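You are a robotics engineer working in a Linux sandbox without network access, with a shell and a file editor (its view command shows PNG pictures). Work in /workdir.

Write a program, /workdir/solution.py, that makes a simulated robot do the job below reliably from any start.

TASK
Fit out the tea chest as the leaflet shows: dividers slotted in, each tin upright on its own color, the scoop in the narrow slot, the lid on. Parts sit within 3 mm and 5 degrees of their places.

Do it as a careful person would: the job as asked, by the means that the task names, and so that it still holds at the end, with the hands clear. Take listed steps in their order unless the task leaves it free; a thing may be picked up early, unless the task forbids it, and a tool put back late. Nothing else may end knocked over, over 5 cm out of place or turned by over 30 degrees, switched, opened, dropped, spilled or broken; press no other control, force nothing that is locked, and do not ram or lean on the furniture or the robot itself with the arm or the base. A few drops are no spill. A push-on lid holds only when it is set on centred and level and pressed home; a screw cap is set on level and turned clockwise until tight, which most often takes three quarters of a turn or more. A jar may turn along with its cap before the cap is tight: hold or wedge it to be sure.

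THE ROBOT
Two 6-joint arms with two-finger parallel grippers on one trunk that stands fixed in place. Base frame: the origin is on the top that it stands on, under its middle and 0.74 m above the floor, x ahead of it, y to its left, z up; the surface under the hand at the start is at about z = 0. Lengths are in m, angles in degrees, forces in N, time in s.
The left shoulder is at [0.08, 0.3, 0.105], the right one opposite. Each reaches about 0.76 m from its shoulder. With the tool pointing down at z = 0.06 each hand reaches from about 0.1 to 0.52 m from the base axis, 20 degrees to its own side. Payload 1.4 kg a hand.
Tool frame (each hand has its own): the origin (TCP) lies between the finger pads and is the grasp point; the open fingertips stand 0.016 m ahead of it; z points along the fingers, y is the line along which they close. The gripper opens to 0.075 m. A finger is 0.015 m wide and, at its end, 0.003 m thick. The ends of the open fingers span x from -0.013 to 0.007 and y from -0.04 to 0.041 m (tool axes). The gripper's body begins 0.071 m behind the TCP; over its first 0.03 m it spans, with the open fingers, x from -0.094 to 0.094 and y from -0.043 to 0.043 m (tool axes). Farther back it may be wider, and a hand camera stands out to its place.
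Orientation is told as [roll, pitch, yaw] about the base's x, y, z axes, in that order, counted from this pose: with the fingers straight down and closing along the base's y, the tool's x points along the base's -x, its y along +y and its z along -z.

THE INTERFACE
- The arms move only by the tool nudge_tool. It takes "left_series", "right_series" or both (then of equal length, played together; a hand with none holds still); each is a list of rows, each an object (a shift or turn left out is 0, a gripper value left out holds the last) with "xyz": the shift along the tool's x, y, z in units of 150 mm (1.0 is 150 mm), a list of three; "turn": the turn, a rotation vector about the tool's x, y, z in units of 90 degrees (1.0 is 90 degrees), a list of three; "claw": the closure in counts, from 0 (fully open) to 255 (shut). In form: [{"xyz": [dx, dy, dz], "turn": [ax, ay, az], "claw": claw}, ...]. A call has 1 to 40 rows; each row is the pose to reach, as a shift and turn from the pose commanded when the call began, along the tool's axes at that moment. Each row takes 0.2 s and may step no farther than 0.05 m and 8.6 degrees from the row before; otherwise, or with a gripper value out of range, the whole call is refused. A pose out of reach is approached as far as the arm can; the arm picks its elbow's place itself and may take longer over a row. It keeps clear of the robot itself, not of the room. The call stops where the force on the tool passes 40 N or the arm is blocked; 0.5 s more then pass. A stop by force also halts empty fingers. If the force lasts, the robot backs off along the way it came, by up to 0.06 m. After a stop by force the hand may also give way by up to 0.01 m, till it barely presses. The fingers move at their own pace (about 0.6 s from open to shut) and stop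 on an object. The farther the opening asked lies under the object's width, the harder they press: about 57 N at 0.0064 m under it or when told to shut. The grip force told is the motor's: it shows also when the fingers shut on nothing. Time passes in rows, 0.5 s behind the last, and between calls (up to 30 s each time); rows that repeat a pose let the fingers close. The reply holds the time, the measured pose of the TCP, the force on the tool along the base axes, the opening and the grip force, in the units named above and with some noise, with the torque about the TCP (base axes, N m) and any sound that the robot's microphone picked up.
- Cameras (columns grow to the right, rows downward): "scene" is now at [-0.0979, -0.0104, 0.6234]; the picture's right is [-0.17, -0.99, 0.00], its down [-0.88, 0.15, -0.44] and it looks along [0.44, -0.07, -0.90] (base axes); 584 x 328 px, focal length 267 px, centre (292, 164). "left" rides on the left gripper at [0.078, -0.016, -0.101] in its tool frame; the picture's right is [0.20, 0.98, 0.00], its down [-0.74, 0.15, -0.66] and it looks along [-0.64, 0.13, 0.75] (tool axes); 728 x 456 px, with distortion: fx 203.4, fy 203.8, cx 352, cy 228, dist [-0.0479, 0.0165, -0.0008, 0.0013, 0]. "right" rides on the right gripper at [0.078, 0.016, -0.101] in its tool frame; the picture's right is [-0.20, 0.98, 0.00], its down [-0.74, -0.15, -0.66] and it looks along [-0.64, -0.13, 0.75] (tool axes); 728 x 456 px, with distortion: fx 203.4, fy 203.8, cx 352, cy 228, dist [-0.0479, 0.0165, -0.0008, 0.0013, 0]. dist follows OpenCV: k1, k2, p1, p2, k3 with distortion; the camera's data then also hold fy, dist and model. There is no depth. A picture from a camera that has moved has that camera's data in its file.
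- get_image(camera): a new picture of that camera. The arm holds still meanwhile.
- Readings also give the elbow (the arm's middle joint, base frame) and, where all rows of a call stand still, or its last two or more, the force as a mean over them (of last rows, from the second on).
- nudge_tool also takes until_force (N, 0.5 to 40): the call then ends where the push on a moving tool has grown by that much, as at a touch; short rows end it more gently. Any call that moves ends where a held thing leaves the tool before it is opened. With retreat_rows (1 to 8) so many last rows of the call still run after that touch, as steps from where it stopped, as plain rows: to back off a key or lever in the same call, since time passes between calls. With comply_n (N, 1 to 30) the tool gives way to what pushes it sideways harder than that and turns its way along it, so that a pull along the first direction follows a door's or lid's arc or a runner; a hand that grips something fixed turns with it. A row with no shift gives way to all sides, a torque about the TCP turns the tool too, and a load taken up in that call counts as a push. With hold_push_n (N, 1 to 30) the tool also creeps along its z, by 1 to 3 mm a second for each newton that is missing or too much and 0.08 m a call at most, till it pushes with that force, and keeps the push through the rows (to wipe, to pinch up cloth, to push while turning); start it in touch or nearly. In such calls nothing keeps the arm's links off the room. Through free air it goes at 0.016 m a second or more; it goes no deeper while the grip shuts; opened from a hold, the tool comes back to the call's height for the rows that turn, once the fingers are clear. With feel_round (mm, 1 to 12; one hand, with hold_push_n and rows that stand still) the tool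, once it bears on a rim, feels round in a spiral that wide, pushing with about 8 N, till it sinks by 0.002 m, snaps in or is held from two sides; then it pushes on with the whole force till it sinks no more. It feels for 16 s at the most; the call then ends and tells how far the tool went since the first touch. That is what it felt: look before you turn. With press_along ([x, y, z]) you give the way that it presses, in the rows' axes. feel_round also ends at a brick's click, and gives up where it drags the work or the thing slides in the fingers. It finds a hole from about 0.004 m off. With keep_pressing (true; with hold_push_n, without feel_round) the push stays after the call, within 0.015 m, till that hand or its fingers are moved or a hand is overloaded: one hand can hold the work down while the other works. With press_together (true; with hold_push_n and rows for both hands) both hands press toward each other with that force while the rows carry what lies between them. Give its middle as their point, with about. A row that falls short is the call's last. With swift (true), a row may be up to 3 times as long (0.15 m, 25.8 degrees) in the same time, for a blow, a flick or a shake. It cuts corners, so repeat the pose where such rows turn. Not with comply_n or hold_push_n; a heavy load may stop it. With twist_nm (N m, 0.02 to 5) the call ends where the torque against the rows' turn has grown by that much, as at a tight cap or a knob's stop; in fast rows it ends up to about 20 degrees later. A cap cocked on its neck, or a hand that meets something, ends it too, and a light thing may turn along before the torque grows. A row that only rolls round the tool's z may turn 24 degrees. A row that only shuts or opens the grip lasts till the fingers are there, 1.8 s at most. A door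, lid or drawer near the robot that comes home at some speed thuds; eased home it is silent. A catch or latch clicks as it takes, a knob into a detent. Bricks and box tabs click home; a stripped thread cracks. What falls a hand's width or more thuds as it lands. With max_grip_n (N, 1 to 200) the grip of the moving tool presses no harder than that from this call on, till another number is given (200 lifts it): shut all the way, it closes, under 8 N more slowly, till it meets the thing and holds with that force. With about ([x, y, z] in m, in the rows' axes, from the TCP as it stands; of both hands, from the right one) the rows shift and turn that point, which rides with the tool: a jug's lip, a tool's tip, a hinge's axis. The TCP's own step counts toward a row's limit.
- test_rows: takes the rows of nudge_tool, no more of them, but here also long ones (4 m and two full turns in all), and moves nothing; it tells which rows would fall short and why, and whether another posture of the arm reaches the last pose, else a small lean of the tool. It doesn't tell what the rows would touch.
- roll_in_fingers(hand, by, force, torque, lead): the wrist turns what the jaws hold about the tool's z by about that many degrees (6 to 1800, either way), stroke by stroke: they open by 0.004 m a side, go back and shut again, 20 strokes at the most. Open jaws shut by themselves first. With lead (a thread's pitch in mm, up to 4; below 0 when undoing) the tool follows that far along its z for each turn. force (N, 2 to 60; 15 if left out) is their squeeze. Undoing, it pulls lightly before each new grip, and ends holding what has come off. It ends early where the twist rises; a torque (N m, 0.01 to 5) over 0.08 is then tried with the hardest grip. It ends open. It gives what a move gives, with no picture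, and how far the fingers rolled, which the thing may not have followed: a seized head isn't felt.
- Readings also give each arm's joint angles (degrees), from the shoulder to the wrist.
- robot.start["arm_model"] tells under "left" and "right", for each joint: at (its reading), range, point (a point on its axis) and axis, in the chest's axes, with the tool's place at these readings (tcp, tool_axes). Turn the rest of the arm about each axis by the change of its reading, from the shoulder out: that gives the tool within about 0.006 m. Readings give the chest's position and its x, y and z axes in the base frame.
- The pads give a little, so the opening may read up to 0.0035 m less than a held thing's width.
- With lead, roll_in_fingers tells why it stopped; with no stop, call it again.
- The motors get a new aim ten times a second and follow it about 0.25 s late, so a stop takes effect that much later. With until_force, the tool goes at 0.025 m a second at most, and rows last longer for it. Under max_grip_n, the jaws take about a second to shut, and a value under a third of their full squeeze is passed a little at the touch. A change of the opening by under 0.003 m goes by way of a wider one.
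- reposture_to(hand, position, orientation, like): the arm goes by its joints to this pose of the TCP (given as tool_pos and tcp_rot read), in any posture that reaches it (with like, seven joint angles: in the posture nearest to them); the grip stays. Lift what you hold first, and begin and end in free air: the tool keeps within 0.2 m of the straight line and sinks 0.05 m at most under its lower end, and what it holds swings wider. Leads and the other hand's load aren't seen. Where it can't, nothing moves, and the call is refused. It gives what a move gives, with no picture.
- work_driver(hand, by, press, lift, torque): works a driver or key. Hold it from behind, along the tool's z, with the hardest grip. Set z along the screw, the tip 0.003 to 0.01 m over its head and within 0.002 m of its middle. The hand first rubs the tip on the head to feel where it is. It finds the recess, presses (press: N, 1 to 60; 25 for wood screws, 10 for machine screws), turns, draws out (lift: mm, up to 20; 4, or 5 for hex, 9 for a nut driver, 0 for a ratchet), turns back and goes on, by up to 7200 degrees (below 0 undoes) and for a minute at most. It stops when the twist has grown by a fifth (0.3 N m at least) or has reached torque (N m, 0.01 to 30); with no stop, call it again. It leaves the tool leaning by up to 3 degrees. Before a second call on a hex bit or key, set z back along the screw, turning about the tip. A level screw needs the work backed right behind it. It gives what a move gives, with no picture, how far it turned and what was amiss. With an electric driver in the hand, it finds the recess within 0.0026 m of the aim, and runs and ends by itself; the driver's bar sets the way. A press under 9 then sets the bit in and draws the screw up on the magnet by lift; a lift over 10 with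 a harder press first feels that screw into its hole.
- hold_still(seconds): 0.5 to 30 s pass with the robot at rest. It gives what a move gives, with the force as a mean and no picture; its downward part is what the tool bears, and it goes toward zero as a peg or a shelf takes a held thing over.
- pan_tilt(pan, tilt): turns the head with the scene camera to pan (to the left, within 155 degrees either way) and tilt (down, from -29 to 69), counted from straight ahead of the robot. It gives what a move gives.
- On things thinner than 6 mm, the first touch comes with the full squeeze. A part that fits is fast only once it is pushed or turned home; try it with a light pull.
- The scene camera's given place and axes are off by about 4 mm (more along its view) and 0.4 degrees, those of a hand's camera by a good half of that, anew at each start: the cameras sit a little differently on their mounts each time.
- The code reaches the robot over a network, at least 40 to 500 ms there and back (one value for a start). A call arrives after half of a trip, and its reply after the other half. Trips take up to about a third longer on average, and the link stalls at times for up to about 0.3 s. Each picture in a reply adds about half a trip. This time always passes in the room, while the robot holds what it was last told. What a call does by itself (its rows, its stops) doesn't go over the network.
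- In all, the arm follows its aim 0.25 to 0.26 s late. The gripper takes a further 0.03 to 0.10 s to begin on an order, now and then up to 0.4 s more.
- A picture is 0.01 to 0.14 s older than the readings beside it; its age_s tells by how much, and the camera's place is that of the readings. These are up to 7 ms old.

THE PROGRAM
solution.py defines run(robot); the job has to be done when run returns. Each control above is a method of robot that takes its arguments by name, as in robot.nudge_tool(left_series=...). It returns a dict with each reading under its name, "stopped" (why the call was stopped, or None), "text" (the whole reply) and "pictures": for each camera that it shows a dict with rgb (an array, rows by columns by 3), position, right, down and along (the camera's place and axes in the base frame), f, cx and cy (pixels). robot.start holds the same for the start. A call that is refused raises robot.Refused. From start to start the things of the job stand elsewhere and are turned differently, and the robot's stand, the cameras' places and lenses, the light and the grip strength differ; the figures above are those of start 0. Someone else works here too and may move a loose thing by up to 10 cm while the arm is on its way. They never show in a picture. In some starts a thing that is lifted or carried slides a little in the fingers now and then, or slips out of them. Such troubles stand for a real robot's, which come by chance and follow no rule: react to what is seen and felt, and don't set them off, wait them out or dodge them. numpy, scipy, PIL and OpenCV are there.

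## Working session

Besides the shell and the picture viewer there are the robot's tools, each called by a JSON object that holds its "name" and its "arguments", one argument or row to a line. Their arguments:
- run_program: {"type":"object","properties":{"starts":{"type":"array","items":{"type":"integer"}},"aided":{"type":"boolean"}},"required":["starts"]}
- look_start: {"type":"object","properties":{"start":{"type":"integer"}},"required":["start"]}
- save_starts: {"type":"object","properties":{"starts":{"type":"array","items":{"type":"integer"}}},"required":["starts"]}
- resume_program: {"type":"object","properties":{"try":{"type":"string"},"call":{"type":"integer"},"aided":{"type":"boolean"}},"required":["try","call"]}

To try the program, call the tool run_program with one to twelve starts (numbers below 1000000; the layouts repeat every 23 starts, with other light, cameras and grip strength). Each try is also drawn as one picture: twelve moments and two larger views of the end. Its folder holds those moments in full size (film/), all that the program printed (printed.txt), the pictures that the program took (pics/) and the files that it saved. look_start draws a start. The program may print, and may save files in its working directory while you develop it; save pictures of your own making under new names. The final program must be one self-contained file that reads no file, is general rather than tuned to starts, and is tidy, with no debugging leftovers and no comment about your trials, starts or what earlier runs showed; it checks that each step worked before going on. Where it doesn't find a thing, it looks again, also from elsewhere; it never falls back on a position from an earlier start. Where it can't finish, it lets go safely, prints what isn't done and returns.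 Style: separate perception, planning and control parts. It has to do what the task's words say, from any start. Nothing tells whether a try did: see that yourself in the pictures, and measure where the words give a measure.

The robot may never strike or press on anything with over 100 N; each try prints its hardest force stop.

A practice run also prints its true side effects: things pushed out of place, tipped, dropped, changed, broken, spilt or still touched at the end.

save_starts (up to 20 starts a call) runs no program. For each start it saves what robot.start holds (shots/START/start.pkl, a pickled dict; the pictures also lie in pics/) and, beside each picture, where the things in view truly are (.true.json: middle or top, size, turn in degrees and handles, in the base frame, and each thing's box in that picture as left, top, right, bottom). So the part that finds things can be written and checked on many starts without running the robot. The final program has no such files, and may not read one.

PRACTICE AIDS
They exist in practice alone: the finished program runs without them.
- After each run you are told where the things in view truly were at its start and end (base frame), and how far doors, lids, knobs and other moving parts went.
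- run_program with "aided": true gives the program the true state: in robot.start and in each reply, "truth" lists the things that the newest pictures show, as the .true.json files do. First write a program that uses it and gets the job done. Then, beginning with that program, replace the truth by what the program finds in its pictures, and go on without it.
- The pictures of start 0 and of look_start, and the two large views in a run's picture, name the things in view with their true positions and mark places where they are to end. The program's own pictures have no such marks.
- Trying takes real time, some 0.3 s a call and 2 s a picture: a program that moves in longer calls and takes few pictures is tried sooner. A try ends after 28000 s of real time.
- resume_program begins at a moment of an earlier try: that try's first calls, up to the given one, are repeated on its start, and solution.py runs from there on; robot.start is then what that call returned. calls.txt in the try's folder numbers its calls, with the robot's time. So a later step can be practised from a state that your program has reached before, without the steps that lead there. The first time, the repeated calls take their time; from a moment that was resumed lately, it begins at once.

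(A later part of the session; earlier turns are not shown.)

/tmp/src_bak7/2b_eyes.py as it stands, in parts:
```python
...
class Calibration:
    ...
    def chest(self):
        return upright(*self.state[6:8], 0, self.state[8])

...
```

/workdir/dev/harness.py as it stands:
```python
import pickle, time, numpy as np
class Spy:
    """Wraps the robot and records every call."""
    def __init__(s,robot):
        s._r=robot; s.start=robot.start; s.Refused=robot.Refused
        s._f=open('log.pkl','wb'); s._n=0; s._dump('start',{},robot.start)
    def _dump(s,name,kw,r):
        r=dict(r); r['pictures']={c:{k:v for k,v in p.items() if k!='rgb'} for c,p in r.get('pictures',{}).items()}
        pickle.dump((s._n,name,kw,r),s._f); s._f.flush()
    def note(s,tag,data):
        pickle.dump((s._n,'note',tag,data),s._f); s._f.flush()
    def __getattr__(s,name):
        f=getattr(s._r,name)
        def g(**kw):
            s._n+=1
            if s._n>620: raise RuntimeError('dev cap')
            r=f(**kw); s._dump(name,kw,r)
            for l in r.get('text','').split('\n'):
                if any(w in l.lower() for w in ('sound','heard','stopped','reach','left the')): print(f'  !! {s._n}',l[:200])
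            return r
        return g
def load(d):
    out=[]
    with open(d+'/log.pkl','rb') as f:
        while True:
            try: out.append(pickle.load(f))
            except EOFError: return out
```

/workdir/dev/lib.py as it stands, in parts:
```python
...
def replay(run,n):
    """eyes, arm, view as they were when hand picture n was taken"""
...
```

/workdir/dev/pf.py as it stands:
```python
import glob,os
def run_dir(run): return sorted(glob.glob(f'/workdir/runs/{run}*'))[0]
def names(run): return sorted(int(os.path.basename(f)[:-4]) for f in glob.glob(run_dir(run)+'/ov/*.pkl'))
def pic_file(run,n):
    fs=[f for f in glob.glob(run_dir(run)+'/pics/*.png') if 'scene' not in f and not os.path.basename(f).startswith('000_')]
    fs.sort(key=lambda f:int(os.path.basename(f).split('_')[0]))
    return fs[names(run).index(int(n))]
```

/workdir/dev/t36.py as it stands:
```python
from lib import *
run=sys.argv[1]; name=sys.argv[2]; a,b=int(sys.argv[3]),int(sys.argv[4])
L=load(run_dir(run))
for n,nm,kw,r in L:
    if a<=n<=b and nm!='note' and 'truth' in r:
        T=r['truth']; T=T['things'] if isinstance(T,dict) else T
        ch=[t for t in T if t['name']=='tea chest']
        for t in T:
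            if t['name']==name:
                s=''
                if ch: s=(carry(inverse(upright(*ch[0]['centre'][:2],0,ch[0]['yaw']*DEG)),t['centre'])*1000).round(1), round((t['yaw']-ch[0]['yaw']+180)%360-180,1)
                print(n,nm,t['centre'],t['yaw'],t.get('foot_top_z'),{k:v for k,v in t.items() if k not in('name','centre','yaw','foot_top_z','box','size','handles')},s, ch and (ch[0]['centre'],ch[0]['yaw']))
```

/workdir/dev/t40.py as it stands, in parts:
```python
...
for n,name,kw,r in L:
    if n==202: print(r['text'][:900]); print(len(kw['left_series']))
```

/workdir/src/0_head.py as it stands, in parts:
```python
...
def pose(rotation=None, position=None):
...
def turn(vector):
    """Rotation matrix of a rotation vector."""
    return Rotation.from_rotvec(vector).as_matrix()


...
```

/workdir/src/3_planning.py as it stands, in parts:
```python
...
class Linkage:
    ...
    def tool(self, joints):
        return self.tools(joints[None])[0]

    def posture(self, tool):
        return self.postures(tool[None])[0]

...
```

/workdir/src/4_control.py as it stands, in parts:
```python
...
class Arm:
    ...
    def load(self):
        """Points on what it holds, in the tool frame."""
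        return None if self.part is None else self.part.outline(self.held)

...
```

View /workdir/view/a.png

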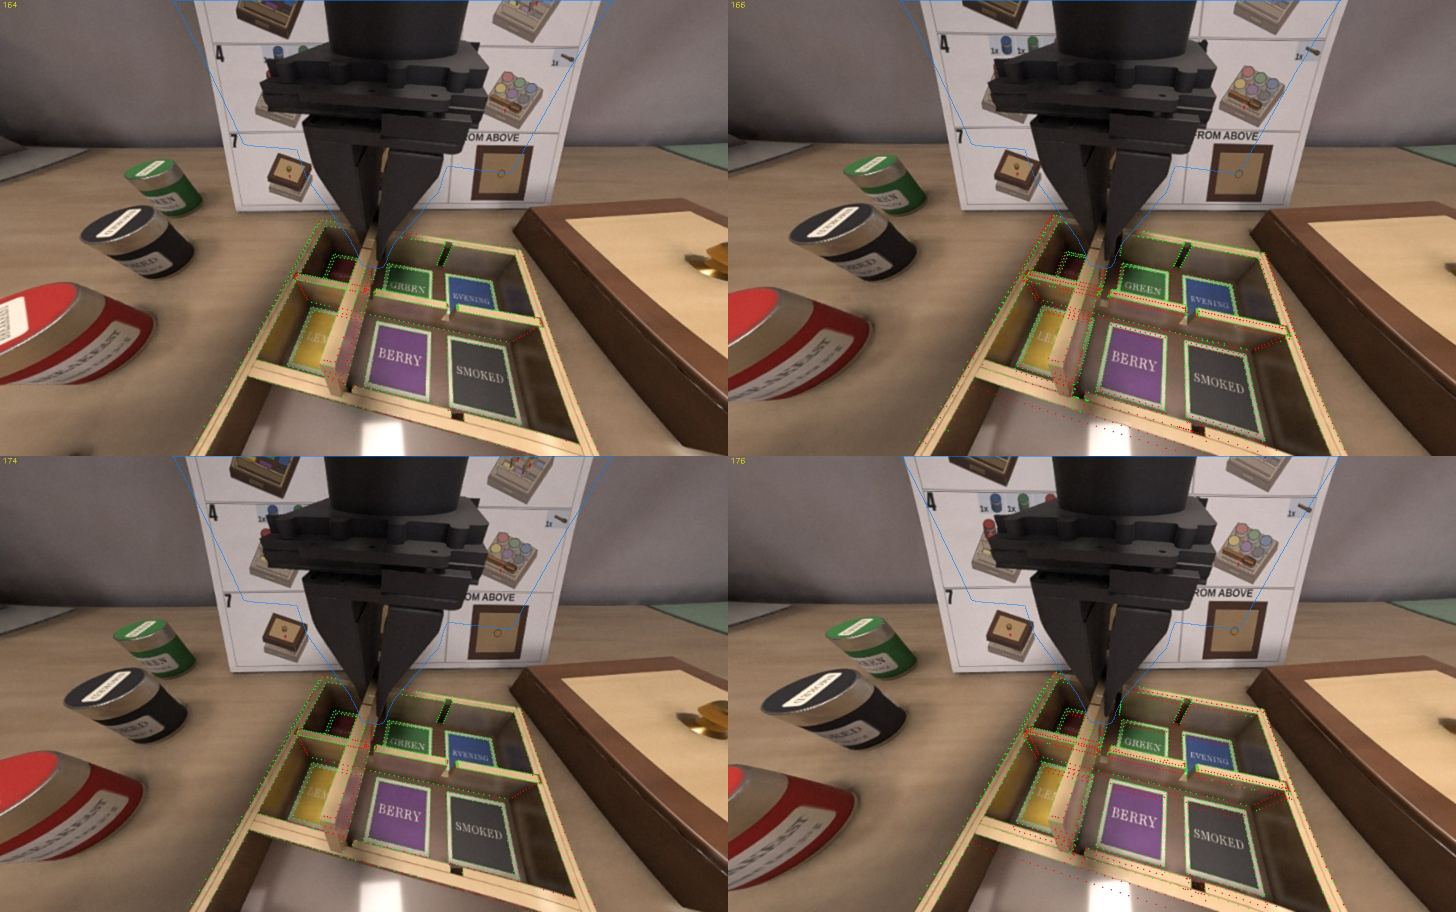

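```bash
cd /workdir/dev; python3 - <<'EOF'
from lib import *
run='038_start87'
L=load(run_dir(run))
for n in (160,162,164,166):
    eyes,arm,v=replay(run,n)
    print(n,'aim',np.degrees(arm.aim).round(2),'read',np.degrees(arm.reading).round(2),'lag',np.degrees(arm.lag).round(2),'off',np.degrees(arm.calibration.offsets).round(2),arm.nominal.tool(arm.aim)[:3,3],arm.nominal.tool(arm.reading)[:3,3], arm.linkage.base)
    print('   tool',arm.tool[:3,3],'chest',eyes.workplace.chest.pose[:3,3],'part',(arm.tool@arm.held)[:3,3],(arm.tool@arm.held)[:3,0])
eyes,arm,v=replay(run,164)
for n,nm,kw,r in L:
    if n==165:
        A=arm.nominal.tool(arm.aim)
        for row in kw['left_series'][::3]:
            T=A@pose(turn(np.array(row['turn'])*90*DEG),np.array(row['xyz'])*0.15); print(T[:3,3],np.degrees(arm.nominal.posture(T)).round(1))
EOF
```

```text
160 aim [-35.07  34.09  65.62  68.7   -3.41 -19.3 ] read [-34.62  34.1   65.7   68.94  -3.56 -19.72] lag [-0.32 -0.18  0.2  -0.4   0.26  0.44] off [-0.13  3.05 -0.6  -2.38 -0.76 -1.07] [0.407 0.051 0.097] [0.408 0.054 0.097] [0.047 0.299 0.122]
   tool [0.405 0.047 0.095] chest [0.36  0.028 0.   ] part [0.388 0.052 0.067] [ 0.972 -0.234 -0.003]
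162 aim [-34.09  44.7   50.3   81.92  -0.13 -18.64] read [-33.7   45.44  48.64  83.11  -0.44 -19.07] lag [-0.35 -0.4   0.79 -0.72  0.28  0.44] off [-0.13  2.95 -0.63 -2.4  -0.75 -1.17] [0.405 0.05  0.089] [0.408 0.052 0.09 ] [0.047 0.3   0.121]
   tool [0.404 0.046 0.086] chest [0.36  0.027 0.   ] part [0.384 0.051 0.062] [ 0.96  -0.23  -0.158]
164 aim [-34.08  44.28  51.75  81.06  -0.01 -18.57] read [-33.71  45.    50.63  81.97  -0.39 -18.79] lag [-0.36 -0.53  0.92 -0.79  0.32  0.35] off [-0.07  2.3  -0.25 -2.21 -0.65 -0.73] [0.404 0.05  0.086] [0.406 0.053 0.085] [0.049 0.299 0.119]
   tool [0.403 0.048 0.082] chest [0.36  0.029 0.   ] part [0.383 0.054 0.058] [ 0.956 -0.242 -0.164]
166 aim [-33.27  46.62  49.88  79.05  -0.74 -18.72] read [-32.76  46.89  48.96  81.78  -0.15 -18.35] lag [0. 0. 0. 0. 0. 0.] off [-0.08  2.02 -0.21 -1.99 -0.69 -0.75] [0.421 0.049 0.075] [0.415 0.056 0.078] [0.05  0.299 0.117]
   tool [0.412 0.051 0.075] chest [0.36 0.03 0.  ] part [0.392 0.056 0.051] [ 0.958 -0.234 -0.165]
[0.405 0.053 0.085] [-33.7  44.3  51.9  81.1  -0.3 -19. ]
[0.406 0.053 0.078] [-33.7  44.4  53.3  79.8  -0.3 -19. ]
[0.407 0.052 0.074] [-33.7  44.7  53.7  79.1  -0.3 -19. ]
[0.41  0.052 0.075] [-33.5  45.5  52.2  79.6  -0.3 -18.9]
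[0.414 0.052 0.075] [-33.2  46.2  50.9  79.9  -0.3 -18.6]
[0.415 0.049 0.075] [-33.5  46.9  49.7  80.3  -0.4 -18.9]
[0.416 0.048 0.075] [-33.6  46.9  49.5  80.1  -0.5 -19. ]
[0.419 0.055 0.075] [-32.8  46.1  51.   79.2  -0.5 -18.2]
[0.418 0.05  0.075] [-33.3  46.6  49.9  79.5  -0.6 -18.7]
[0.418 0.043 0.075] [-34.1  47.5  48.3  80.1  -0.7 -19.5]
[0.422 0.054 0.075] [-32.7  46.   51.   78.6  -0.7 -18.1]
[0.421 0.052 0.075] [-32.9  46.2  50.6  78.7  -0.7 -18.3]
[0.42  0.048 0.075] [-33.4  46.8  49.6  79.2  -0.8 -18.9]
[0.421 0.049 0.075] [-33.3  46.6  49.9  79.   -0.7 -18.7]
```

```bash
cd /workdir/dev; cat > t45.py <<'EOF'
"""divider attempts statistics"""
from lib import *
import re
def nums(s): return [float(x) for x in re.findall(r'-?\d+\.?\d*',s)]
for pat in sys.argv[1:]:
  for d in sorted(glob.glob(f'/workdir/runs/{pat}*')):
    lines=open(d+'/trace.txt').read().split('\n'); part=None; cur=None; pic=None; out=[]
    for l in lines:
        m=re.match(r'\s+\[(\d+)\]',l)
        if m: pic=int(m.group(1))
        if l.startswith('=='): part=l[3:]
        if part is None or 'divider' not in part: continue
        if l.startswith('  seat'): cur={'part':part[:5],'j':nums(l),'r':'', 'pic':None,'det':[]}; out.append(cur)
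        if 'near end' in l:
            n=nums(l); cur['pic']=cur['pic'] or pic
            ok=not(n[0]<-2.8 or n[2]>35); cur['r']+='' if ok else 'N'
            if not ok: cur['det'].append(f'N({n[0]:.0f},{n[1]:.0f},{n[2]:.0f})')
        if 'sink 30' in l:
            n=nums(l.split('sink 30')[1]); top=n[6]; half=86 if cur['part']=='long ' else 57.5
            cur['r']+='+' if top<4 else 'F'
            if top>=4: cur['det'].append(f'F({n[0]:.1f},{n[1]-half*n[5]*DEG:.1f},{top:.0f})')
    for c in out:
        if not c['pic']: continue
        eyes,side,p=pickle.load(open(f"{d}/ov/{c['pic']:03d}.pkl",'rb')); arm=eyes.arms[side]
        print(d.split('/')[-1][4:],c['part'],'cam' if arm.held[0,0]>0 else 'REV','LR'[side<0],np.array(c['j']).astype(int),c['r'],*c['det'])
EOF
python3 t45.py 036 037 038
```

```text
start69 long  REV R [ 47  -6 130  56   0 -45] +
start69 first REV R [ 23  -2 127  55  -1  22] +
start69 secon REV R [ 34   5 121  55   0  34] +
start70 long  REV L [-16  29  89  61   0 -33] FFFFN F(-4.3,1.4,15) F(-3.3,1.2,14) F(-2.7,2.0,13) F(-1.8,2.1,12) N(-6,3,31)
start74 long  cam R [48 26 92 62  0 55] +
start74 first cam R [ 55  35  79  66   0 -28] F+ F(0.3,1.8,9)
start74 secon cam R [ 62  31  85  64   0 -21] +
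start75 long  REV R [ 34   8 116  55   0 -47] F+ F(-3.8,-2.0,11)
start75 first REV R [ 26  17 105  59   0  34] +
start75 secon REV R [ 18  11 112  57   0  25] +
start76 long  REV L [-39   8 117  51   5  49] +
start76 first REV L [-28   9 116  51  -3 -29] +
start76 secon REV L [-36  16 106  53  -4 -39] +
start77 long  cam R [ 60  25  93  61   0 -24] FF+ F(-0.4,1.2,10) F(-0.4,0.1,8)
start77 first cam R [ 46  17 104  59  -1  52] F+ F(0.9,-1.2,7)
start77 secon cam R [51 26 91 62  0 57] +
start78 long  REV L [-22  -6 132  49  -3 -33] +
start78 first REV L [-41  -7 131  51   3  37] +
start78 secon REV L [-35   5 120  55   0  44] +
start79 long  cam R [  66   36   78   64    6 -102] F+ F(0.2,1.1,10)
start79 first cam R [ 58  43  65  60  -4 -17] +
start79 secon cam R [ 65  40  69  59  -2 -12] +
start80 long  cam R [ 47  40  69  67  -4 -41] F+ F(0.6,2.5,7)
start80 first cam R [37 37 75 64  3 35] +
start80 secon cam R [44 41 67 63  8 43] +
start81 long  REV L [-25   6 121  40  -4 -16] +
start81 first REV L [-35   3 122  50  10  62] +
start81 secon REV L [-33  15 108  55   4  64] +
start82 long  REV R [ 21  15 108  57   0 -63] F+ F(-1.4,0.5,7)
start82 first REV R [16 27 92 62  0 21] +
start82 secon REV R [ 8 24 96 60  0 11] +
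start83 long  REV R [  5  19 102  60   0 -19] +
start83 first REV R [-7 23 97 60  0 59] +
start83 secon REV R [-13  13 111  57   0  54] +
start70 long  REV L [-17  30  88  62  -1 -33] F+ F(-2.7,1.1,10)
start70 first REV L [-25  38  76  67   0  48] NNNNN N(-0,6,38) N(1,7,38) N(-1,6,38) N(-0,6,38) N(-0,6,38)
start70 first REV L [-25  36  77  67   0  46] NNNNN N(-0,7,38) N(-0,5,38) N(0,6,38) N(-1,5,38) N(-0,6,38)
start70 first REV L [-25  36  78  66   0  45] +
start70 secon REV L [-31  29  91  61  -1  39] +
start76 long  REV L [-39   7 119  50   5  49] +
start76 first REV L [-28   9 115  51  -3 -29] +
start76 secon REV L [-36  16 107  53  -3 -38] +
start78 long  REV L [-21  -6 131  49  -4 -33] +
start78 first REV L [-41  -8 132  51   3  37] +
start78 secon REV L [-35   5 120  55   0  44] +
start81 long  REV L [-25   6 122  40  -3 -16] +
start81 first REV L [-34   2 123  49  11  62] +
start81 secon REV L [-33  15 107  55   4  64] +
start84 long  REV R [  9  -4 127  56   0  17] +
start84 first REV R [ 33  -9 135  56   0 -50] +
start84 secon REV R [ 25  -1 127  55   1 -57] +
start85 long  REV L [-34  11 115  36 -18 -43] +
start85 first cam R [ 57  50  53  60 -16 -42] +
start85 secon REV L [-34  32  84  64   0  43] +
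start86 long  cam R [ 55  17 105  58   0  59] +
start86 first cam R [ 62  26  91  62   0 -24] +
start86 secon cam R [ 70  22  98  60   0 -16] +
start87 long  cam R [ 46  42  65  63  -6 -29] FFFFF F(0.0,2.7,8) F(-0.3,1.4,8) F(0.6,3.0,6) F(0.6,1.9,6) F(-0.3,3.3,9)
start87 long  cam R [ 45  45  62  63  -7 -36] FFFF+ F(0.0,2.1,4) F(0.1,1.5,4) F(0.1,2.1,4) F(-0.0,1.8,4)
start87 first REV L [-33  36  80  53  -5 -23] NNNNN N(-4,7,36) N(-4,7,36) N(-4,8,36) N(-5,8,33) N(19,4,36)
start88 long  REV R [ 19  10 116  61  -2  15] +
start88 first REV R [ 34   6 119  55   1 -62] +
start88 secon REV R [ 41  -5 129  55   0 -54] +
start89 long  REV R [ -3  -9 131  62   0   0] +
start89 first REV R [ 27 -23 144  60   1 -59] +
start89 secon REV R [ 19 -11 135  56   1 -66] +
start90 long  cam R [65 41 69 66  3 29] FFFFF F(0.5,-1.5,8) F(1.4,-2.3,6) F(0.5,-1.3,8) F(1.4,-2.0,6) F(1.7,-1.8,5)
start90 long  cam R [64 43 65 66  3 28] +
start90 first cam R [ 57  38  74  67   0 111] N++++ N(-6,1,32)
start90 secon cam R [ 57  24  98  54  -8 109] NN+NN N(9,-3,35) N(9,0,35) N(11,5,36) N(9,5,37)
start90 secon cam R [ 74  38  74  64  -5 -54] ++
start91 long  REV R [  7  17 104  59   0  -1] +
start91 first REV R [ 23   4 122  54   1 -75] +
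start91 secon REV R [ 20  15 109  56   0 -77] +
```

```bash
cd /workdir/dev; sed -n '/== first/,/== second/p' ../runs/038_start70/trace.txt | grep -v "held \|chest r0 " | cut -c1-150 | head -50; sed -n '/== first/,/== blue/p' ../runs/038_start90/trace.txt | grep -v "held \|chest r0 " | cut -c1-150 | head -90
```

```text
== first short divider
  plan first short divider 1  1.49
    [048] divider rest r0 sup 0.35 n 188 d [0.8 1.5 5.1] [ 2.9 -0.4 -0.9]
    [048] divider rest r0.04 sup 0.91 n 397 d [-6.4  4.4  4.3] [-0.5 -0.5 -1. ]
    [048] first short divider within sup 0.90 n 153 [-0.01 -0.02  0.03] [ 0.3 -0.  -0.1]
    [050] divider rest r0 sup 0.89 n 373 d [ 0.1 -0.5  3.1] [-0.5 -0.5  0. ]
    [050] first short divider within sup 0.87 n 146 [-0.02  0.02  0.07] [ 0.3  0.  -0. ]
    [053] divider rest r0 sup 0.81 n 273 d [ 0.  -0.3  2.7] [-0.4 -0.5 -0. ]
    [053] first short divider within sup 0.94 n 70 [-0.04  0.05  0.09] [ 0.5  0.  -0.3]
  plan first short divider 1  0.95
  seat [-25.  38.  76.  67.  -0.  48.]
   line [4.06 9.37 6.92] [2.24 6.58 0.1 ] top 13.6 chest [378.3 194.7] -161.7
   line [ 3.14 10.35  5.78] [2.11 6.86 0.13] top 12.7 chest [378.3 194.9] -161.8
   line [3.76 8.71 5.61] [2.19 6.95 0.63] top 12.7 chest [378.5 195.1] -161.8
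   line [1.5  8.33 5.68] [ 1.85  7.06 -0.02] top 12.8 chest [378.7 194.4] -161.9
   line [3.51 9.2  5.42] [2.19 7.03 0.5 ] top 12.5 chest [378.7 195.1] -161.8
   near end [-0.3  6.2 38.3] [ 1.9  9.1 -0. ]
   line [3.71 8.91 6.4 ] [2.17 6.65 0.04] top 13.2 chest [378.4 195.6] -161.4
   line [3.1  9.64 4.91] [2.15 6.91 0.61] top 11.9 chest [378.4 195.5] -161.5
   line [3.07 9.03 4.41] [1.74 6.88 0.22] top 11.4 chest [378.5 195.4] -161.4
   line [1.87 8.72 6.16] [2.19 7.03 0.08] top 13.3 chest [378.5 195.2] -161.5
   line [ 5.08 10.93  5.33] [ 2.25  6.62 -0.03] top 12.1 chest [378.3 195.4] -161.5
   near end [ 0.9  7.2 38.2] [ 1.8  8.9 -0. ]
   line [ 4.51 10.28  5.66] [2.37 6.74 0.38] top 12.5 chest [377.8 195.6] -161.2
   line [3.72 8.95 5.2 ] [ 1.97  6.78 -0.01] top 12.1 chest [377.8 195.5] -161.1
   line [2.52 8.13 4.77] [1.88 6.98 0.51] top 11.8 chest [378.  195.3] -161.2
   line [3.63 9.67 5.74] [2.09 6.81 0.1 ] top 12.6 chest [377.8 195.4] -161.2
   line [2.72 9.47 5.29] [ 1.91  6.93 -0.05] top 12.3 chest [377.8 195.4] -161.2
   near end [-1.   5.8 38.2] [ 1.6  9.2 -0.2]
   line [2.59 7.41 5.7 ] [2.11 6.91 0.53] top 12.7 chest [377.7 195.7] -161.0
   line [2.86 9.74 5.57] [ 1.84  6.81 -0.  ] top 12.5 chest [377.8 195.4] -161.0
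   line [4.12 9.2  5.69] [ 2.07  6.89 -0.01] top 12.7 chest [377.4 195.5] -160.9
   line [1.34 7.24 5.43] [1.88 7.24 0.42] top 12.8 chest [377.7 195. ] -161.0
   line [3.98 9.38 5.19] [1.94 6.77 0.04] top 12.1 chest [377.6 195.3] -161.0
   near end [-0.   5.8 38.2] [1.6 9.1 0.1]
   line [2.83 8.54 5.58] [1.9  6.67 0.12] top 12.3 chest [377.4 195.6] -160.8
   line [3.94 9.54 5.24] [2.11 6.74 0.15] top 12.1 chest [377.  195.5] -160.8
   line [2.84 8.41 4.98] [2.06 6.92 0.58] top 12.0 chest [377.1 195.3] -160.8
   line [ 4.18 10.47  5.46] [ 2.13  6.65 -0.06] top 12.2 chest [377.  195.6] -160.8
   line [3.34 9.74 4.93] [2.07 6.89 0.4 ] top 11.9 chest [377.3 195.5] -160.8
   near end [-0.3  6.5 38.1] [ 1.9  9.1 -0.1]
  SETBACK the first short divider doesn't go in
  plan first short divider 1  0.22
    [137] first short divider r0 sup 0.62 n 130 d [-2.4  0.4  1.8] [-0.6  0.   0.1]
      free vs standing [-0.2 -0.6  1.7] [-0.6  0.  -0.1]
    [139] first short divider r0 sup 0.65 n 131 d [-0.2 -0.5  1.3] [-0.7  0.  -0.1]
      free vs standing [-0.2 -0.6  1.3] [-0.7  0.  -0.1]
    [142] first short divider r0 sup 0.90 n 72 d [-0.3 -0.1  2.6] [ 0.   0.1 -0.1]
      free vs standing [-0.1 -0.3  2.6] [0.  0.1 0.1]
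  plan first short divider 1  0.26
== first short divider
  plan first short divider -1  2.61
    [108] divider rest r0 sup 0.92 n 402 d [-2.5  2.3  3.2] [ 0.1 -0.8  2.1]
    [108] first short divider within sup 0.89 n 151 [ 0.03 -0.06  0.03] [-0.1 -0.  -0. ]
    [110] divider rest r0 sup 0.84 n 358 d [-0.2 -0.4  3. ] [-0.1 -0.5 -0.1]
    [110] first short divider within sup 0.82 n 147 [-0.01  0.    0.07] [ 0. -0.  0.]
    [113] divider rest r0 sup 0.80 n 279 d [-0.2 -0.9  2.5] [-0.1 -0.4 -0.2]
    [113] first short divider within sup 0.87 n 63 [0.02 0.25 0.1 ] [ 0.6 -0.   0. ]
  plan first short divider -1  1.99
  seat [ 57.  38.  74.  67.   0. 111.]
     MOVED 1
   line [-6.11 -0.71  8.2 ] [-0.01  8.92 -0.08] top 17.1 chest [221.7 119.4] -144.3
   near end [-5.7  1.4 31.6] [ 0.2 10.4 -0.1]
   line [-7.55  0.53  7.26] [0.6  8.7  0.11] top 16.0 chest [220.5 120.4] -144.0
   near end [-2.   0.6 32.7] [-0.2  9.9 -0.2]
   sink 30 [-1.24  0.54 -3.  ] [-0.21  0.85  0.19] top -2.1 chest [220.8 120.7] -143.8
   sink 12 [-1.21  0.23  4.99] [-0.42 -0.07 -0.11] top 5.1 chest [220.1 121.2] -143.8
   line [-6.51 -0.14 11.19] [-0.26  8.67  0.25] top 19.9 chest [219.9 120.9] -143.7
   near end [-2.4  1.1 29.6] [ 0.4  9.8 -0.1]
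   sink 30 [-1.31  0.62 -1.6 ] [-0.31  0.64  0.08] top -0.9 chest [219.8 123. ] -143.3
   sink 12 [-1.12  0.27  4.8 ] [-0.03 -0.32 -0.15] top 5.1 chest [218.8 123.3] -143.2
   line [-5.76 -0.38 10.6 ] [-0.19  8.74  0.21] top 19.3 chest [219.2 122.8] -143.1
   near end [-2.   0.7 31.9] [-0.  10.1 -0. ]
   sink 30 [-1.17  0.56 -2.56] [-0.37  0.52  0.05] top -2.0 chest [220.1 123.7] -142.8
   sink 12 [-1.02  0.16  4.1 ] [-0.3  -0.19 -0.18] top 4.3 chest [219.5 123.7] -142.8
   line [-4.35 -1.98 10.26] [-0.36  8.52  0.18] top 18.8 chest [219.2 123.5] -142.7
   line [-6.25  0.94  9.46] [-0.12  8.83 -0.06] top 18.3 chest [219.2 123.4] -142.7
   near end [-2.   0.8 31.4] [ 0.2 10.1 -0.1]
   sink 30 [-0.61  0.76 -2.59] [0.06 0.83 0.21] top -1.8 chest [220.  124.1] -142.7
     MOVED 1.6
   sink 12 [ 0.05  0.16 -3.31] [-0.11 -0.95 -0.09] top -2.4 chest [220.1 123.9] -142.8
   sink 2 [-0.    0.25  2.33] [ 0.13 -0.68 -0.07] top 3.0 chest [218.8 124.2] -142.7
    [170] first short divider within sup 0.73 n 125 [0.25 0.01 0.03] [ 0.1  0.  -0.2]
  PLACED [0.25 0.01 0.03] [ 0.14  0.   -0.16]
== second short divider
  plan second short divider -1  1.67
    [172] divider rest r0 sup 0.36 n 138 d [-0.1  4.4 -2.7] [ 5.  -2.1 -2.1]
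    [172] divider rest r0.04 sup 0.66 n 221 d [5.5 3.2 2.7] [-0.7 -0.9 -1.5]
    [172] divider rest r0.13 sup 0.57 n 182 d [ 4.3  5.5 -4.2] [ 6.5  3.3 -1.5]
    [172] second short divider within sup 0.81 n 129 [ 0.01  0.11 -0.01] [ 0.2 -0.   0. ]
    [174] divider rest r0 sup 0.70 n 222 d [ 0.5 -0.6  2.1] [-0.7 -1.1  0.1]
    [174] second short divider within sup 0.86 n 142 [ 0.01  0.15 -0.01] [ 0.2 -0.   0. ]
    [177] divider rest r0 sup 0.56 n 131 d [ 0.8 -0.2  2. ] [-0.7 -0.2 -0.3]
    [177] divider rest r0.04 sup 0.59 n 134 d [-0.6  1.2 -0.5] [0.3 0.2 0.4]
    [177] divider rest r0.13 sup 0.59 n 134 d [-0.6  1.2 -0.5] [0.3 0.2 0.4]
    [177] second short divider within sup 0.70 n 48 [0.04 0.69 0.  ] [ 0.7 -0.  -0.5]
  plan second short divider -1  0.21
  seat [ 74.  39.  71.  67.  -5. -53.]
     MOVED 1
  plan second short divider -1  2.62
  seat [ 57.  24.  98.  54.  -8. 109.]
   line [-5.71  0.37  9.1 ] [0.17 8.97 0.02] top 18.1 chest [219.8 124. ] -142.4
   near end [ 9.1 -2.6 35.1] [-0.6  7.9  0.5]
   line [-7.26  1.14  8.34] [0.38 8.97 0.1 ] top 17.3 chest [219.7 123.9] -142.3
   near end [ 8.6  0.5 35.1] [-0.3  8.   0.6]
   line [-6.87  0.42 10.59] [ 0.33  9.07 -0.01] top 19.7 chest [219.9 124. ] -142.3
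   near end [ 8.3  0.9 33.6] [-0.6  8.3  0.8]
   sink 30 [2.   0.98 2.31] [-0.21 -0.38  0.55] top 2.7 chest [221.3 123.5] -142.5
     MOVED 1
    [204] chest r0.01 sup 0.68 n 876 d [ 1.9 -2.2 -0.8] [ 0.2 -0.1  0.3]
   sink 12 [5.35 2.   8.03] [  0.66 -12.27   0.25] top 20.3 chest [218.8 124.3] -142.3
   line [-6.03  3.63  8.14] [0.42 8.96 2.11] top 17.1 chest [220.4 123.7] -142.0
   line [-6.27  2.48  9.42] [0.33 8.98 1.95] top 18.4 chest [220.3 123.4] -142.0
   line [-6.79  2.75  8.99] [0.47 9.13 1.9 ] top 18.1 chest [220.  123.5] -142.0
   line [-6.79  3.15  9.25] [0.15 9.15 1.98] top 18.4 chest [220.1 123.8] -142.0
   line [-5.84  1.49  8.28] [0.42 8.92 1.82] top 17.2 chest [220.2 123.7] -142.1
   near end [11.3  4.7 35.6] [-0.5  7.7  3.3]
   line [-7.02  3.43  8.2 ] [0.8  8.88 1.79] top 17.1 chest [219.9 124.1] -142.1
   line [-7.04  3.72  8.15] [0.32 9.21 1.99] top 17.4 chest [220. 124.] -142.1
   line [-6.22  1.15  9.07] [0.15 9.28 1.96] top 18.3 chest [220.1 123.9] -142.1
   line [-7.18  2.63  9.42] [0.21 8.78 1.69] top 18.2 chest [220.4 123.8] -142.2
   line [-7.06  3.07  8.78] [0.43 9.12 1.81] top 17.9 chest [220.  123.9] -142.1
   near end [ 8.6  4.9 36.9] [-0.8  8.   3.1]
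    [234] chest r0.04 sup 0.59 n 896 d [ 0.2 -0.2  1. ] [-0.  -0.2  0. ]
    [234] chest r0.13 sup 0.59 n 896 d [ 0.2 -0.2  1. ] [-0.  -0.2  0. ]
  SETBACK the second short divider doesn't go in
  plan second short divider -1  0.31
    [243] second short divider r0 sup 0.87 n 156 d [ 2.2 -1.3  0.2] [ 0.6 -0.3  0.1]
      free vs standing [-1.1  0.3  0.2] [ 0.6 -0.3 -0.1]
    [245] second short divider r0 sup 0.79 n 148 d [ 0.5 -0.4  3.3] [ 0.7 -0.3 -0. ]
      free vs standing [ 0.8 -0.1  3.2] [ 0.7 -0.3 -0.1]
    [248] second short divider r0 sup 0.93 n 64 d [0.9 0.3 5. ] [-0.  -0.2  0. ]
      free vs standing [-0.4 -1.3  5. ] [-0.  -0.2  0.4]
  plan second short divider -1  0.19
  seat [ 74.  38.  74.  64.  -5. -54.]
   line [-4.69 -1.52  8.67] [-0.29  8.66 -0.05] top 17.3 chest [218.2 125.2] -141.9
   line [-5.69 -0.59  9.22] [-0.18  8.92 -0.06] top 18.1 chest [217.8 125.4] -141.8
   near end [ 7.2 -0.  34.4] [ 0.2  7.8 -0. ]
   sink 30 [3.87 0.49 3.1 ] [ 0.51 -0.23  0.25] top 3.4 chest [216.8 126.3] -141.7
     MOVED 1
```

```bash
cd /workdir/dev; grep -B1 -E "near end|sink 30" ../runs/038_start87/trace.txt | grep -v '^--' | cut -c1-100 | head -42 | paste - - | cut -c1-11,75-200; python3 t36.py 038_start87 "long divider" 26 150 | grep get_image | grep -E "^(29|31|39|41|49|51|9[0-9]|1[0-4][0-9]) " | cut -c1-130
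```

```text
    [029] c end [-0.5  0.4 29. ] [-0.2  6.1 -0.1]
    [031] cink 30 [0.03 1.74 6.32] [ 0.22  0.82 -0.67] top 7.6 chest [365.9  35.1] -97.6
    [039] c end [-0.1  0.7 31.9] [-0.3  6.3 -0.3]
    [041] cink 30 [-0.26  0.95  4.45] [ 0.52  2.71 -0.27] top 8.5 chest [365.5  36.4] -97.5
    [047] c end [-0.5 -0.1 29.1] [-0.   6.  -0.3]
    [049] cink 30 [0.56 1.78 5.33] [ 0.41  0.78 -0.8 ] top 6.5 chest [364.7  37. ] -97.6
    [057] c end [-0.2  0.2 28.6] [-0.3  6.2 -0.1]
    [059] cink 30 [0.57 1.21 5.87] [ 0.08  0.36 -0.45] top 6.4 chest [364.4  37.7] -98.0
    [067] c end [-0.1  0.1 29. ] [-0.2  6.1 -0.4]
    [069] cink 30 [-0.28  1.9   5.67] [ 0.39  2.2  -0.9 ] top 9.0 chest [363.9  38. ] -98.1
    [095] c end [-0.8  0.9 28.9] [-0.   6.5 -0.1]
    [097] cink 30 [0.01 1.62 3.61] [ 0.46  0.43 -0.29] top 4.3 chest [363.5  38.3] -98.6
    [105] c end [-0.7  0.8 29.3] [-0.1  6.2 -0.1]
    [107] cink 30 [0.11 1.35 3.67] [ 0.36  0.33 -0.1 ] top 4.2 chest [363.4  38.4] -98.7
    [115] c end [-0.8  0.6 28. ] [ 0.   6.4 -0.2]
    [117] cink 30 [0.15 1.64 3.16] [ 0.28  0.64 -0.3 ] top 4.1 chest [363.1  38.4] -98.7
    [125] c end [-0.7  0.7 28.8] [-0.   6.3 -0.1]
    [127] cink 30 [-0.01  1.54  3.55] [ 0.63  0.35 -0.2 ] top 4.1 chest [362.9  38.8] -98.9
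    [135] c end [-0.6  0.7 29.9] [ 0.1  6.2 -0.1]
    [137] cink 30 [-0.14  0.76  2.04] [0.22 0.3  0.03] top 2.5 chest [363.1  38.5] -99.2
    [166] c  near end [-4.2  7.4 35.5] [-0.3  9.4  1.6]
29 get_image [0.382, 0.027, 0.065] -103.0 [0.037, 0.093] {'tilt': 6} (array([ 3.1, 22.3, 65. ]), 0.0) ([0.361, 0.035, 0.023], -103
31 get_image [0.383, 0.029, 0.063] -104.0 [0.043, 0.084] {'tilt': 1} (array([ 0.9, 22.8, 63. ]), -1.0) ([0.361, 0.035, 0.023], -10
39 get_image [0.382, 0.027, 0.068] -104.0 [0.04, 0.097] {'tilt': 7} (array([ 2.1, 22. , 68. ]), -1.0) ([0.361, 0.034, 0.023], -103
41 get_image [0.383, 0.029, 0.061] -103.0 [0.039, 0.084] {'tilt': 3} (array([-0.1, 22.6, 61. ]), 0.0) ([0.361, 0.034, 0.023], -103
49 get_image [0.384, 0.028, 0.062] -104.0 [0.04, 0.084] {'tilt': 2} (array([ 0.7, 23.8, 62. ]), -1.0) ([0.361, 0.034, 0.023], -103
51 get_image [0.381, 0.031, 0.081] -103.0 [0.06, 0.101] {'tilt': 1} (array([-1.6, 20.2, 81. ]), 0.0) ([0.361, 0.034, 0.023], -103.
91 get_image [0.382, 0.028, 0.091] -103.0 [0.071, 0.11] {'tilt': 0} (array([ 0.1, 21.6, 91. ]), 0.0) ([0.361, 0.033, 0.023], -103.
93 get_image [0.382, 0.031, 0.083] -103.0 [0.055, 0.111] {'tilt': 6} (array([-2.8, 20.9, 83. ]), 0.0) ([0.361, 0.033, 0.023], -103
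95 get_image [0.382, 0.026, 0.069] -103.0 [0.04, 0.098] {'tilt': 7} (array([ 2.1, 22. , 69. ]), 0.0) ([0.361, 0.033, 0.023], -103.
97 get_image [0.383, 0.028, 0.064] -103.0 [0.044, 0.084] {'tilt': 1} (array([-0.1, 22.6, 64. ]), 0.0) ([0.361, 0.033, 0.023], -103
99 get_image [0.382, 0.029, 0.085] -103.0 [0.065, 0.104] {'tilt': 1} (array([-0.8, 21.4, 85. ]), 0.0) ([0.361, 0.033, 0.023], -103
101 get_image [0.381, 0.031, 0.081] -103.0 [0.054, 0.108] {'tilt': 6} (array([-2.6, 19.9, 81. ]), 0.0) ([0.361, 0.033, 0.023], -10
103 get_image [0.382, 0.032, 0.082] -103.0 [0.054, 0.11] {'tilt': 6} (array([-3.7, 20.7, 82. ]), 0.0) ([0.361, 0.033, 0.023], -103
105 get_image [0.382, 0.026, 0.069] -103.0 [0.04, 0.097] {'tilt': 7} (array([ 2.1, 22. , 69. ]), 0.0) ([0.361, 0.033, 0.023], -103
107 get_image [0.383, 0.027, 0.064] -103.0 [0.044, 0.084] {'tilt': 1} (array([ 0.9, 22.8, 64. ]), 0.0) ([0.361, 0.033, 0.023], -10
109 get_image [0.383, 0.028, 0.085] -103.0 [0.065, 0.105] {'tilt': 1} (array([-0.1, 22.6, 85. ]), 0.0) ([0.361, 0.033, 0.023], -10
111 get_image [0.381, 0.031, 0.081] -103.0 [0.053, 0.108] {'tilt': 6} (array([-2.6, 19.9, 81. ]), 0.0) ([0.361, 0.033, 0.023], -10
113 get_image [0.383, 0.031, 0.083] -103.0 [0.054, 0.111] {'tilt': 6} (array([-3. , 21.9, 83. ]), 0.0) ([0.361, 0.033, 0.023], -10
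115 get_image [0.382, 0.026, 0.068] -103.0 [0.039, 0.097] {'tilt': 7} (array([ 2.1, 22. , 68. ]), 0.0) ([0.361, 0.033, 0.023], -10
117 get_image [0.383, 0.027, 0.063] -103.0 [0.043, 0.084] {'tilt': 1} (array([ 0.9, 22.8, 63. ]), 0.0) ([0.361, 0.033, 0.023], -10
119 get_image [0.382, 0.029, 0.085] -103.0 [0.066, 0.105] {'tilt': 1} (array([-0.8, 21.4, 85. ]), 0.0) ([0.361, 0.033, 0.023], -10
121 get_image [0.381, 0.031, 0.08] -103.0 [0.053, 0.108] {'tilt': 6} (array([-2.6, 19.9, 80. ]), 0.0) ([0.361, 0.033, 0.023], -103
123 get_image [0.382, 0.031, 0.082] -103.0 [0.053, 0.11] {'tilt': 6} (array([-2.8, 20.9, 82. ]), 0.0) ([0.361, 0.033, 0.023], -103
125 get_image [0.382, 0.025, 0.068] -103.0 [0.039, 0.097] {'tilt': 7} (array([ 3.1, 22.3, 68. ]), 0.0) ([0.361, 0.033, 0.023], -10
127 get_image [0.383, 0.027, 0.064] -103.0 [0.044, 0.084] {'tilt': 1} (array([ 0.9, 22.8, 64. ]), 0.0) ([0.361, 0.033, 0.023], -10
129 get_image [0.382, 0.028, 0.085] -103.0 [0.065, 0.105] {'tilt': 1} (array([ 0.1, 21.6, 85. ]), 0.0) ([0.361, 0.033, 0.023], -10
131 get_image [0.381, 0.03, 0.08] -103.0 [0.052, 0.108] {'tilt': 6} (array([-1.6, 20.2, 80. ]), 0.0) ([0.361, 0.033, 0.023], -103.
133 get_image [0.382, 0.032, 0.082] -103.0 [0.054, 0.11] {'tilt': 6} (array([-3.7, 20.7, 82. ]), 0.0) ([0.361, 0.033, 0.023], -103
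135 get_image [0.382, 0.025, 0.069] -103.0 [0.04, 0.098] {'tilt': 7} (array([ 3.1, 22.3, 69. ]), 0.0) ([0.361, 0.033, 0.023], -103
137 get_image [0.382, 0.027, 0.062] -103.0 [0.042, 0.082] {'tilt': 1} (array([ 1.1, 21.8, 62. ]), 0.0) ([0.361, 0.033, 0.023], -10
139 get_image [0.382, 0.027, 0.041] -103.0 [0.021, 0.061] {'tilt': 1} (array([ 1.1, 21.8, 41. ]), 0.0) ([0.361, 0.033, 0.023], -10
141 get_image [0.382, 0.027, 0.032] -103.0 [0.012, 0.052] {'tilt': 1} (array([ 1.1, 21.8, 32. ]), 0.0) ([0.361, 0.033, 0.023], -10
145 get_image [0.382, 0.028, 0.027] -103.0 [0.008, 0.046] {'tilt': 0} (array([ 0.1, 21.6, 27. ]), 0.0) ([0.361, 0.033, 0.023], -10
```

```bash
cd /workdir/dev; python3 t36.py 038_start90 "short divider" 120 170 | grep get_image | grep -v "0.027\]" | cut -c1-130; python3 t36.py 038_start90 "long divider" 120 130 | grep get_image | cut -c1-130 | head -2; grep -h "sink 12" ../runs/03[678]*/trace.txt | awk '{for(i=1;i<=NF;i++) if($i=="top") printf "%s ",$(i+1)}'; echo; grep -h "sink 2 " ../runs/03[678]*/trace.txt | awk '{for(i=1;i<=NF;i++) if($i=="top") printf "%s ",$(i+1)}'
```

```text
120 get_image [0.261, 0.111, 0.077] 126.0 [0.052, 0.101] {'tilt': 6} (array([-29. ,  24.8,  77. ]), -90.0) ([0.223, 0.114, 0.023],
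122 get_image [0.256, 0.113, 0.066] 126.0 [0.041, 0.092] {'tilt': 7} (array([-26.6,  23. ,  66. ]), -90.0) ([0.221, 0.116, 0.023],
124 get_image [0.254, 0.116, 0.08] 126.0 [0.057, 0.102] {'tilt': 3} (array([-26.7,  19.4,  80. ]), -90.0) ([0.221, 0.116, 0.023], 
126 get_image [0.259, 0.111, 0.076] 126.0 [0.052, 0.1] {'tilt': 5} (array([-27.8,  26.4,  76. ]), -90.0) ([0.221, 0.116, 0.023], -
128 get_image [0.254, 0.117, 0.067] 126.0 [0.042, 0.093] {'tilt': 7} (array([-27.8,  19.7,  67. ]), -91.0) ([0.22, 0.116, 0.023], 
130 get_image [0.255, 0.116, 0.052] 127.0 [0.031, 0.073] {'tilt': 3} (array([-27.4,  21.9,  52. ]), -90.0) ([0.22, 0.117, 0.023], 
132 get_image [0.256, 0.116, 0.042] 126.0 [0.019, 0.064] {'tilt': 3} (array([-28.1,  22.5,  42. ]), -91.0) ([0.22, 0.117, 0.023], 
134 get_image [0.257, 0.115, 0.076] 127.0 [0.055, 0.098] {'tilt': 3} (array([-28.9,  23.1,  76. ]), -90.0) ([0.22, 0.116, 0.023], 
136 get_image [0.258, 0.113, 0.079] 127.0 [0.055, 0.104] {'tilt': 6} (array([-28.5,  25.3,  79. ]), -90.0) ([0.22, 0.116, 0.023], 
138 get_image [0.253, 0.118, 0.064] 127.0 [0.038, 0.089] {'tilt': 7} (array([-27.2,  20.5,  64. ]), -90.0) ([0.219, 0.118, 0.023],
140 get_image [0.255, 0.118, 0.053] 127.0 [0.032, 0.075] {'tilt': 3} (array([-28.8,  21.7,  53. ]), -90.0) ([0.219, 0.118, 0.023],
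142 get_image [0.255, 0.118, 0.041] 127.0 [0.019, 0.064] {'tilt': 3} (array([-28.8,  21.7,  41. ]), -90.0) ([0.219, 0.118, 0.023],
144 get_image [0.255, 0.117, 0.075] 127.0 [0.053, 0.097] {'tilt': 3} (array([-28. ,  21.1,  75. ]), -90.0) ([0.22, 0.117, 0.023], 
146 get_image [0.258, 0.115, 0.079] 127.0 [0.054, 0.103] {'tilt': 6} (array([-29.1,  24.5,  79. ]), -90.0) ([0.22, 0.117, 0.023], 
148 get_image [0.254, 0.12, 0.066] 127.0 [0.04, 0.092] {'tilt': 7} (array([-29.2,  19.5,  66. ]), -90.0) ([0.219, 0.118, 0.023], -
150 get_image [0.255, 0.119, 0.052] 128.0 [0.031, 0.073] {'tilt': 3} (array([-28.4,  22.2,  52. ]), -90.0) ([0.219, 0.119, 0.023],
152 get_image [0.255, 0.119, 0.041] 127.0 [0.019, 0.063] {'tilt': 3} (array([-28.4,  22.2,  41. ]), -91.0) ([0.219, 0.119, 0.023],
154 get_image [0.257, 0.12, 0.079] 128.0 [0.057, 0.101] {'tilt': 3} (array([-29.8,  22. ,  79. ]), -90.0) ([0.22, 0.119, 0.023], -
156 get_image [0.258, 0.119, 0.078] 128.0 [0.054, 0.103] {'tilt': 6} (array([-29.9,  23.4,  78. ]), -90.0) ([0.22, 0.119, 0.023], 
158 get_image [0.257, 0.116, 0.077] 127.0 [0.053, 0.102] {'tilt': 6} (array([-27.3,  25.1,  77. ]), -91.0) ([0.22, 0.119, 0.023], 
160 get_image [0.253, 0.122, 0.065] 128.0 [0.039, 0.091] {'tilt': 7} (array([-28. ,  19.4,  65. ]), -90.0) ([0.219, 0.12, 0.023], 
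162 get_image [0.254, 0.12, 0.051] 128.0 [0.032, 0.071] {'tilt': 1} (array([-28.4,  22.2,  51. ]), -90.0) ([0.218, 0.12, 0.023], -
164 get_image [0.255, 0.12, 0.035] 128.0 [0.015, 0.056] {'tilt': 2} (array([-29.2,  22.8,  35. ]), -90.0) ([0.218, 0.12, 0.023], -
166 get_image [0.254, 0.12, 0.031] 128.0 [0.011, 0.051] {'tilt': 1} (array([-28.4,  22.2,  31. ]), -90.0) ([0.218, 0.12, 0.023], -
120 get_image [0.236, 0.096, 0.027] -144.0 [0.008, 0.046] {'tilt': 0} (array([ 0.1, 22.2, 27. ]), 0.0) ([0.223, 0.114, 0.023], -14
122 get_image [0.234, 0.097, 0.027] -144.0 [0.008, 0.046] {'tilt': 0} (array([ 0.7, 23. , 27. ]), 0.0) ([0.221, 0.116, 0.023], -14
-0.4 0.1 0.4 -0.1 -0.4 -0.2 0.4 0.8 0.2 0.3 0.6 0.4 -0.6 -2.0 -0.6 0.8 0.2 0.3 0.5 3.4 0.4 -1.7 1.1 0.7 -0.8 -0.7 -1.1 0.1 1.0 -0.0 -0.7 0.3 -0.7 0.9 0.7 0.7 -0.3 0.7 0.5 0.5 -0.3 -0.0 -0.3 -0.2 -0.5 -1.3 -0.3 1.2 0.6 0.5 -0.1 0.1 -0.6 -1.2 -1.0 -0.4 -0.1 0.3 -0.7 -0.4 -0.8 1.0 5.1 5.1 4.3 -2.4 20.3 26.6 3.4 -0.4 -1.3 -1.0 
-1.2 0.7 -0.7 -1.3 -1.0 -0.6 1.4 -0.2 -0.2 -2.1 -1.3 -0.3 0.5 -0.5 -0.3 -0.6 -0.1 0.5 -0.3 0.9 -0.8 -0.3 -0.6 0.7 -0.7 -0.6 -0.4 0.4 0.0 -2.0 0.2 -0.7 -0.5 0.2 0.2 0.1 -0.9 0.2 -0.3 -0.2 -0.6 -1.1 -0.3 -0.5 -0.7 -0.7 1.5 1.4 -0.6 -1.4 0.2 -1.3 0.2 -0.0 -0.4 0.2 -1.2 0.3 -0.5 -1.1 -0.8 2.0 3.0 -1.4 -0.4 -0.7 -0.4 
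```

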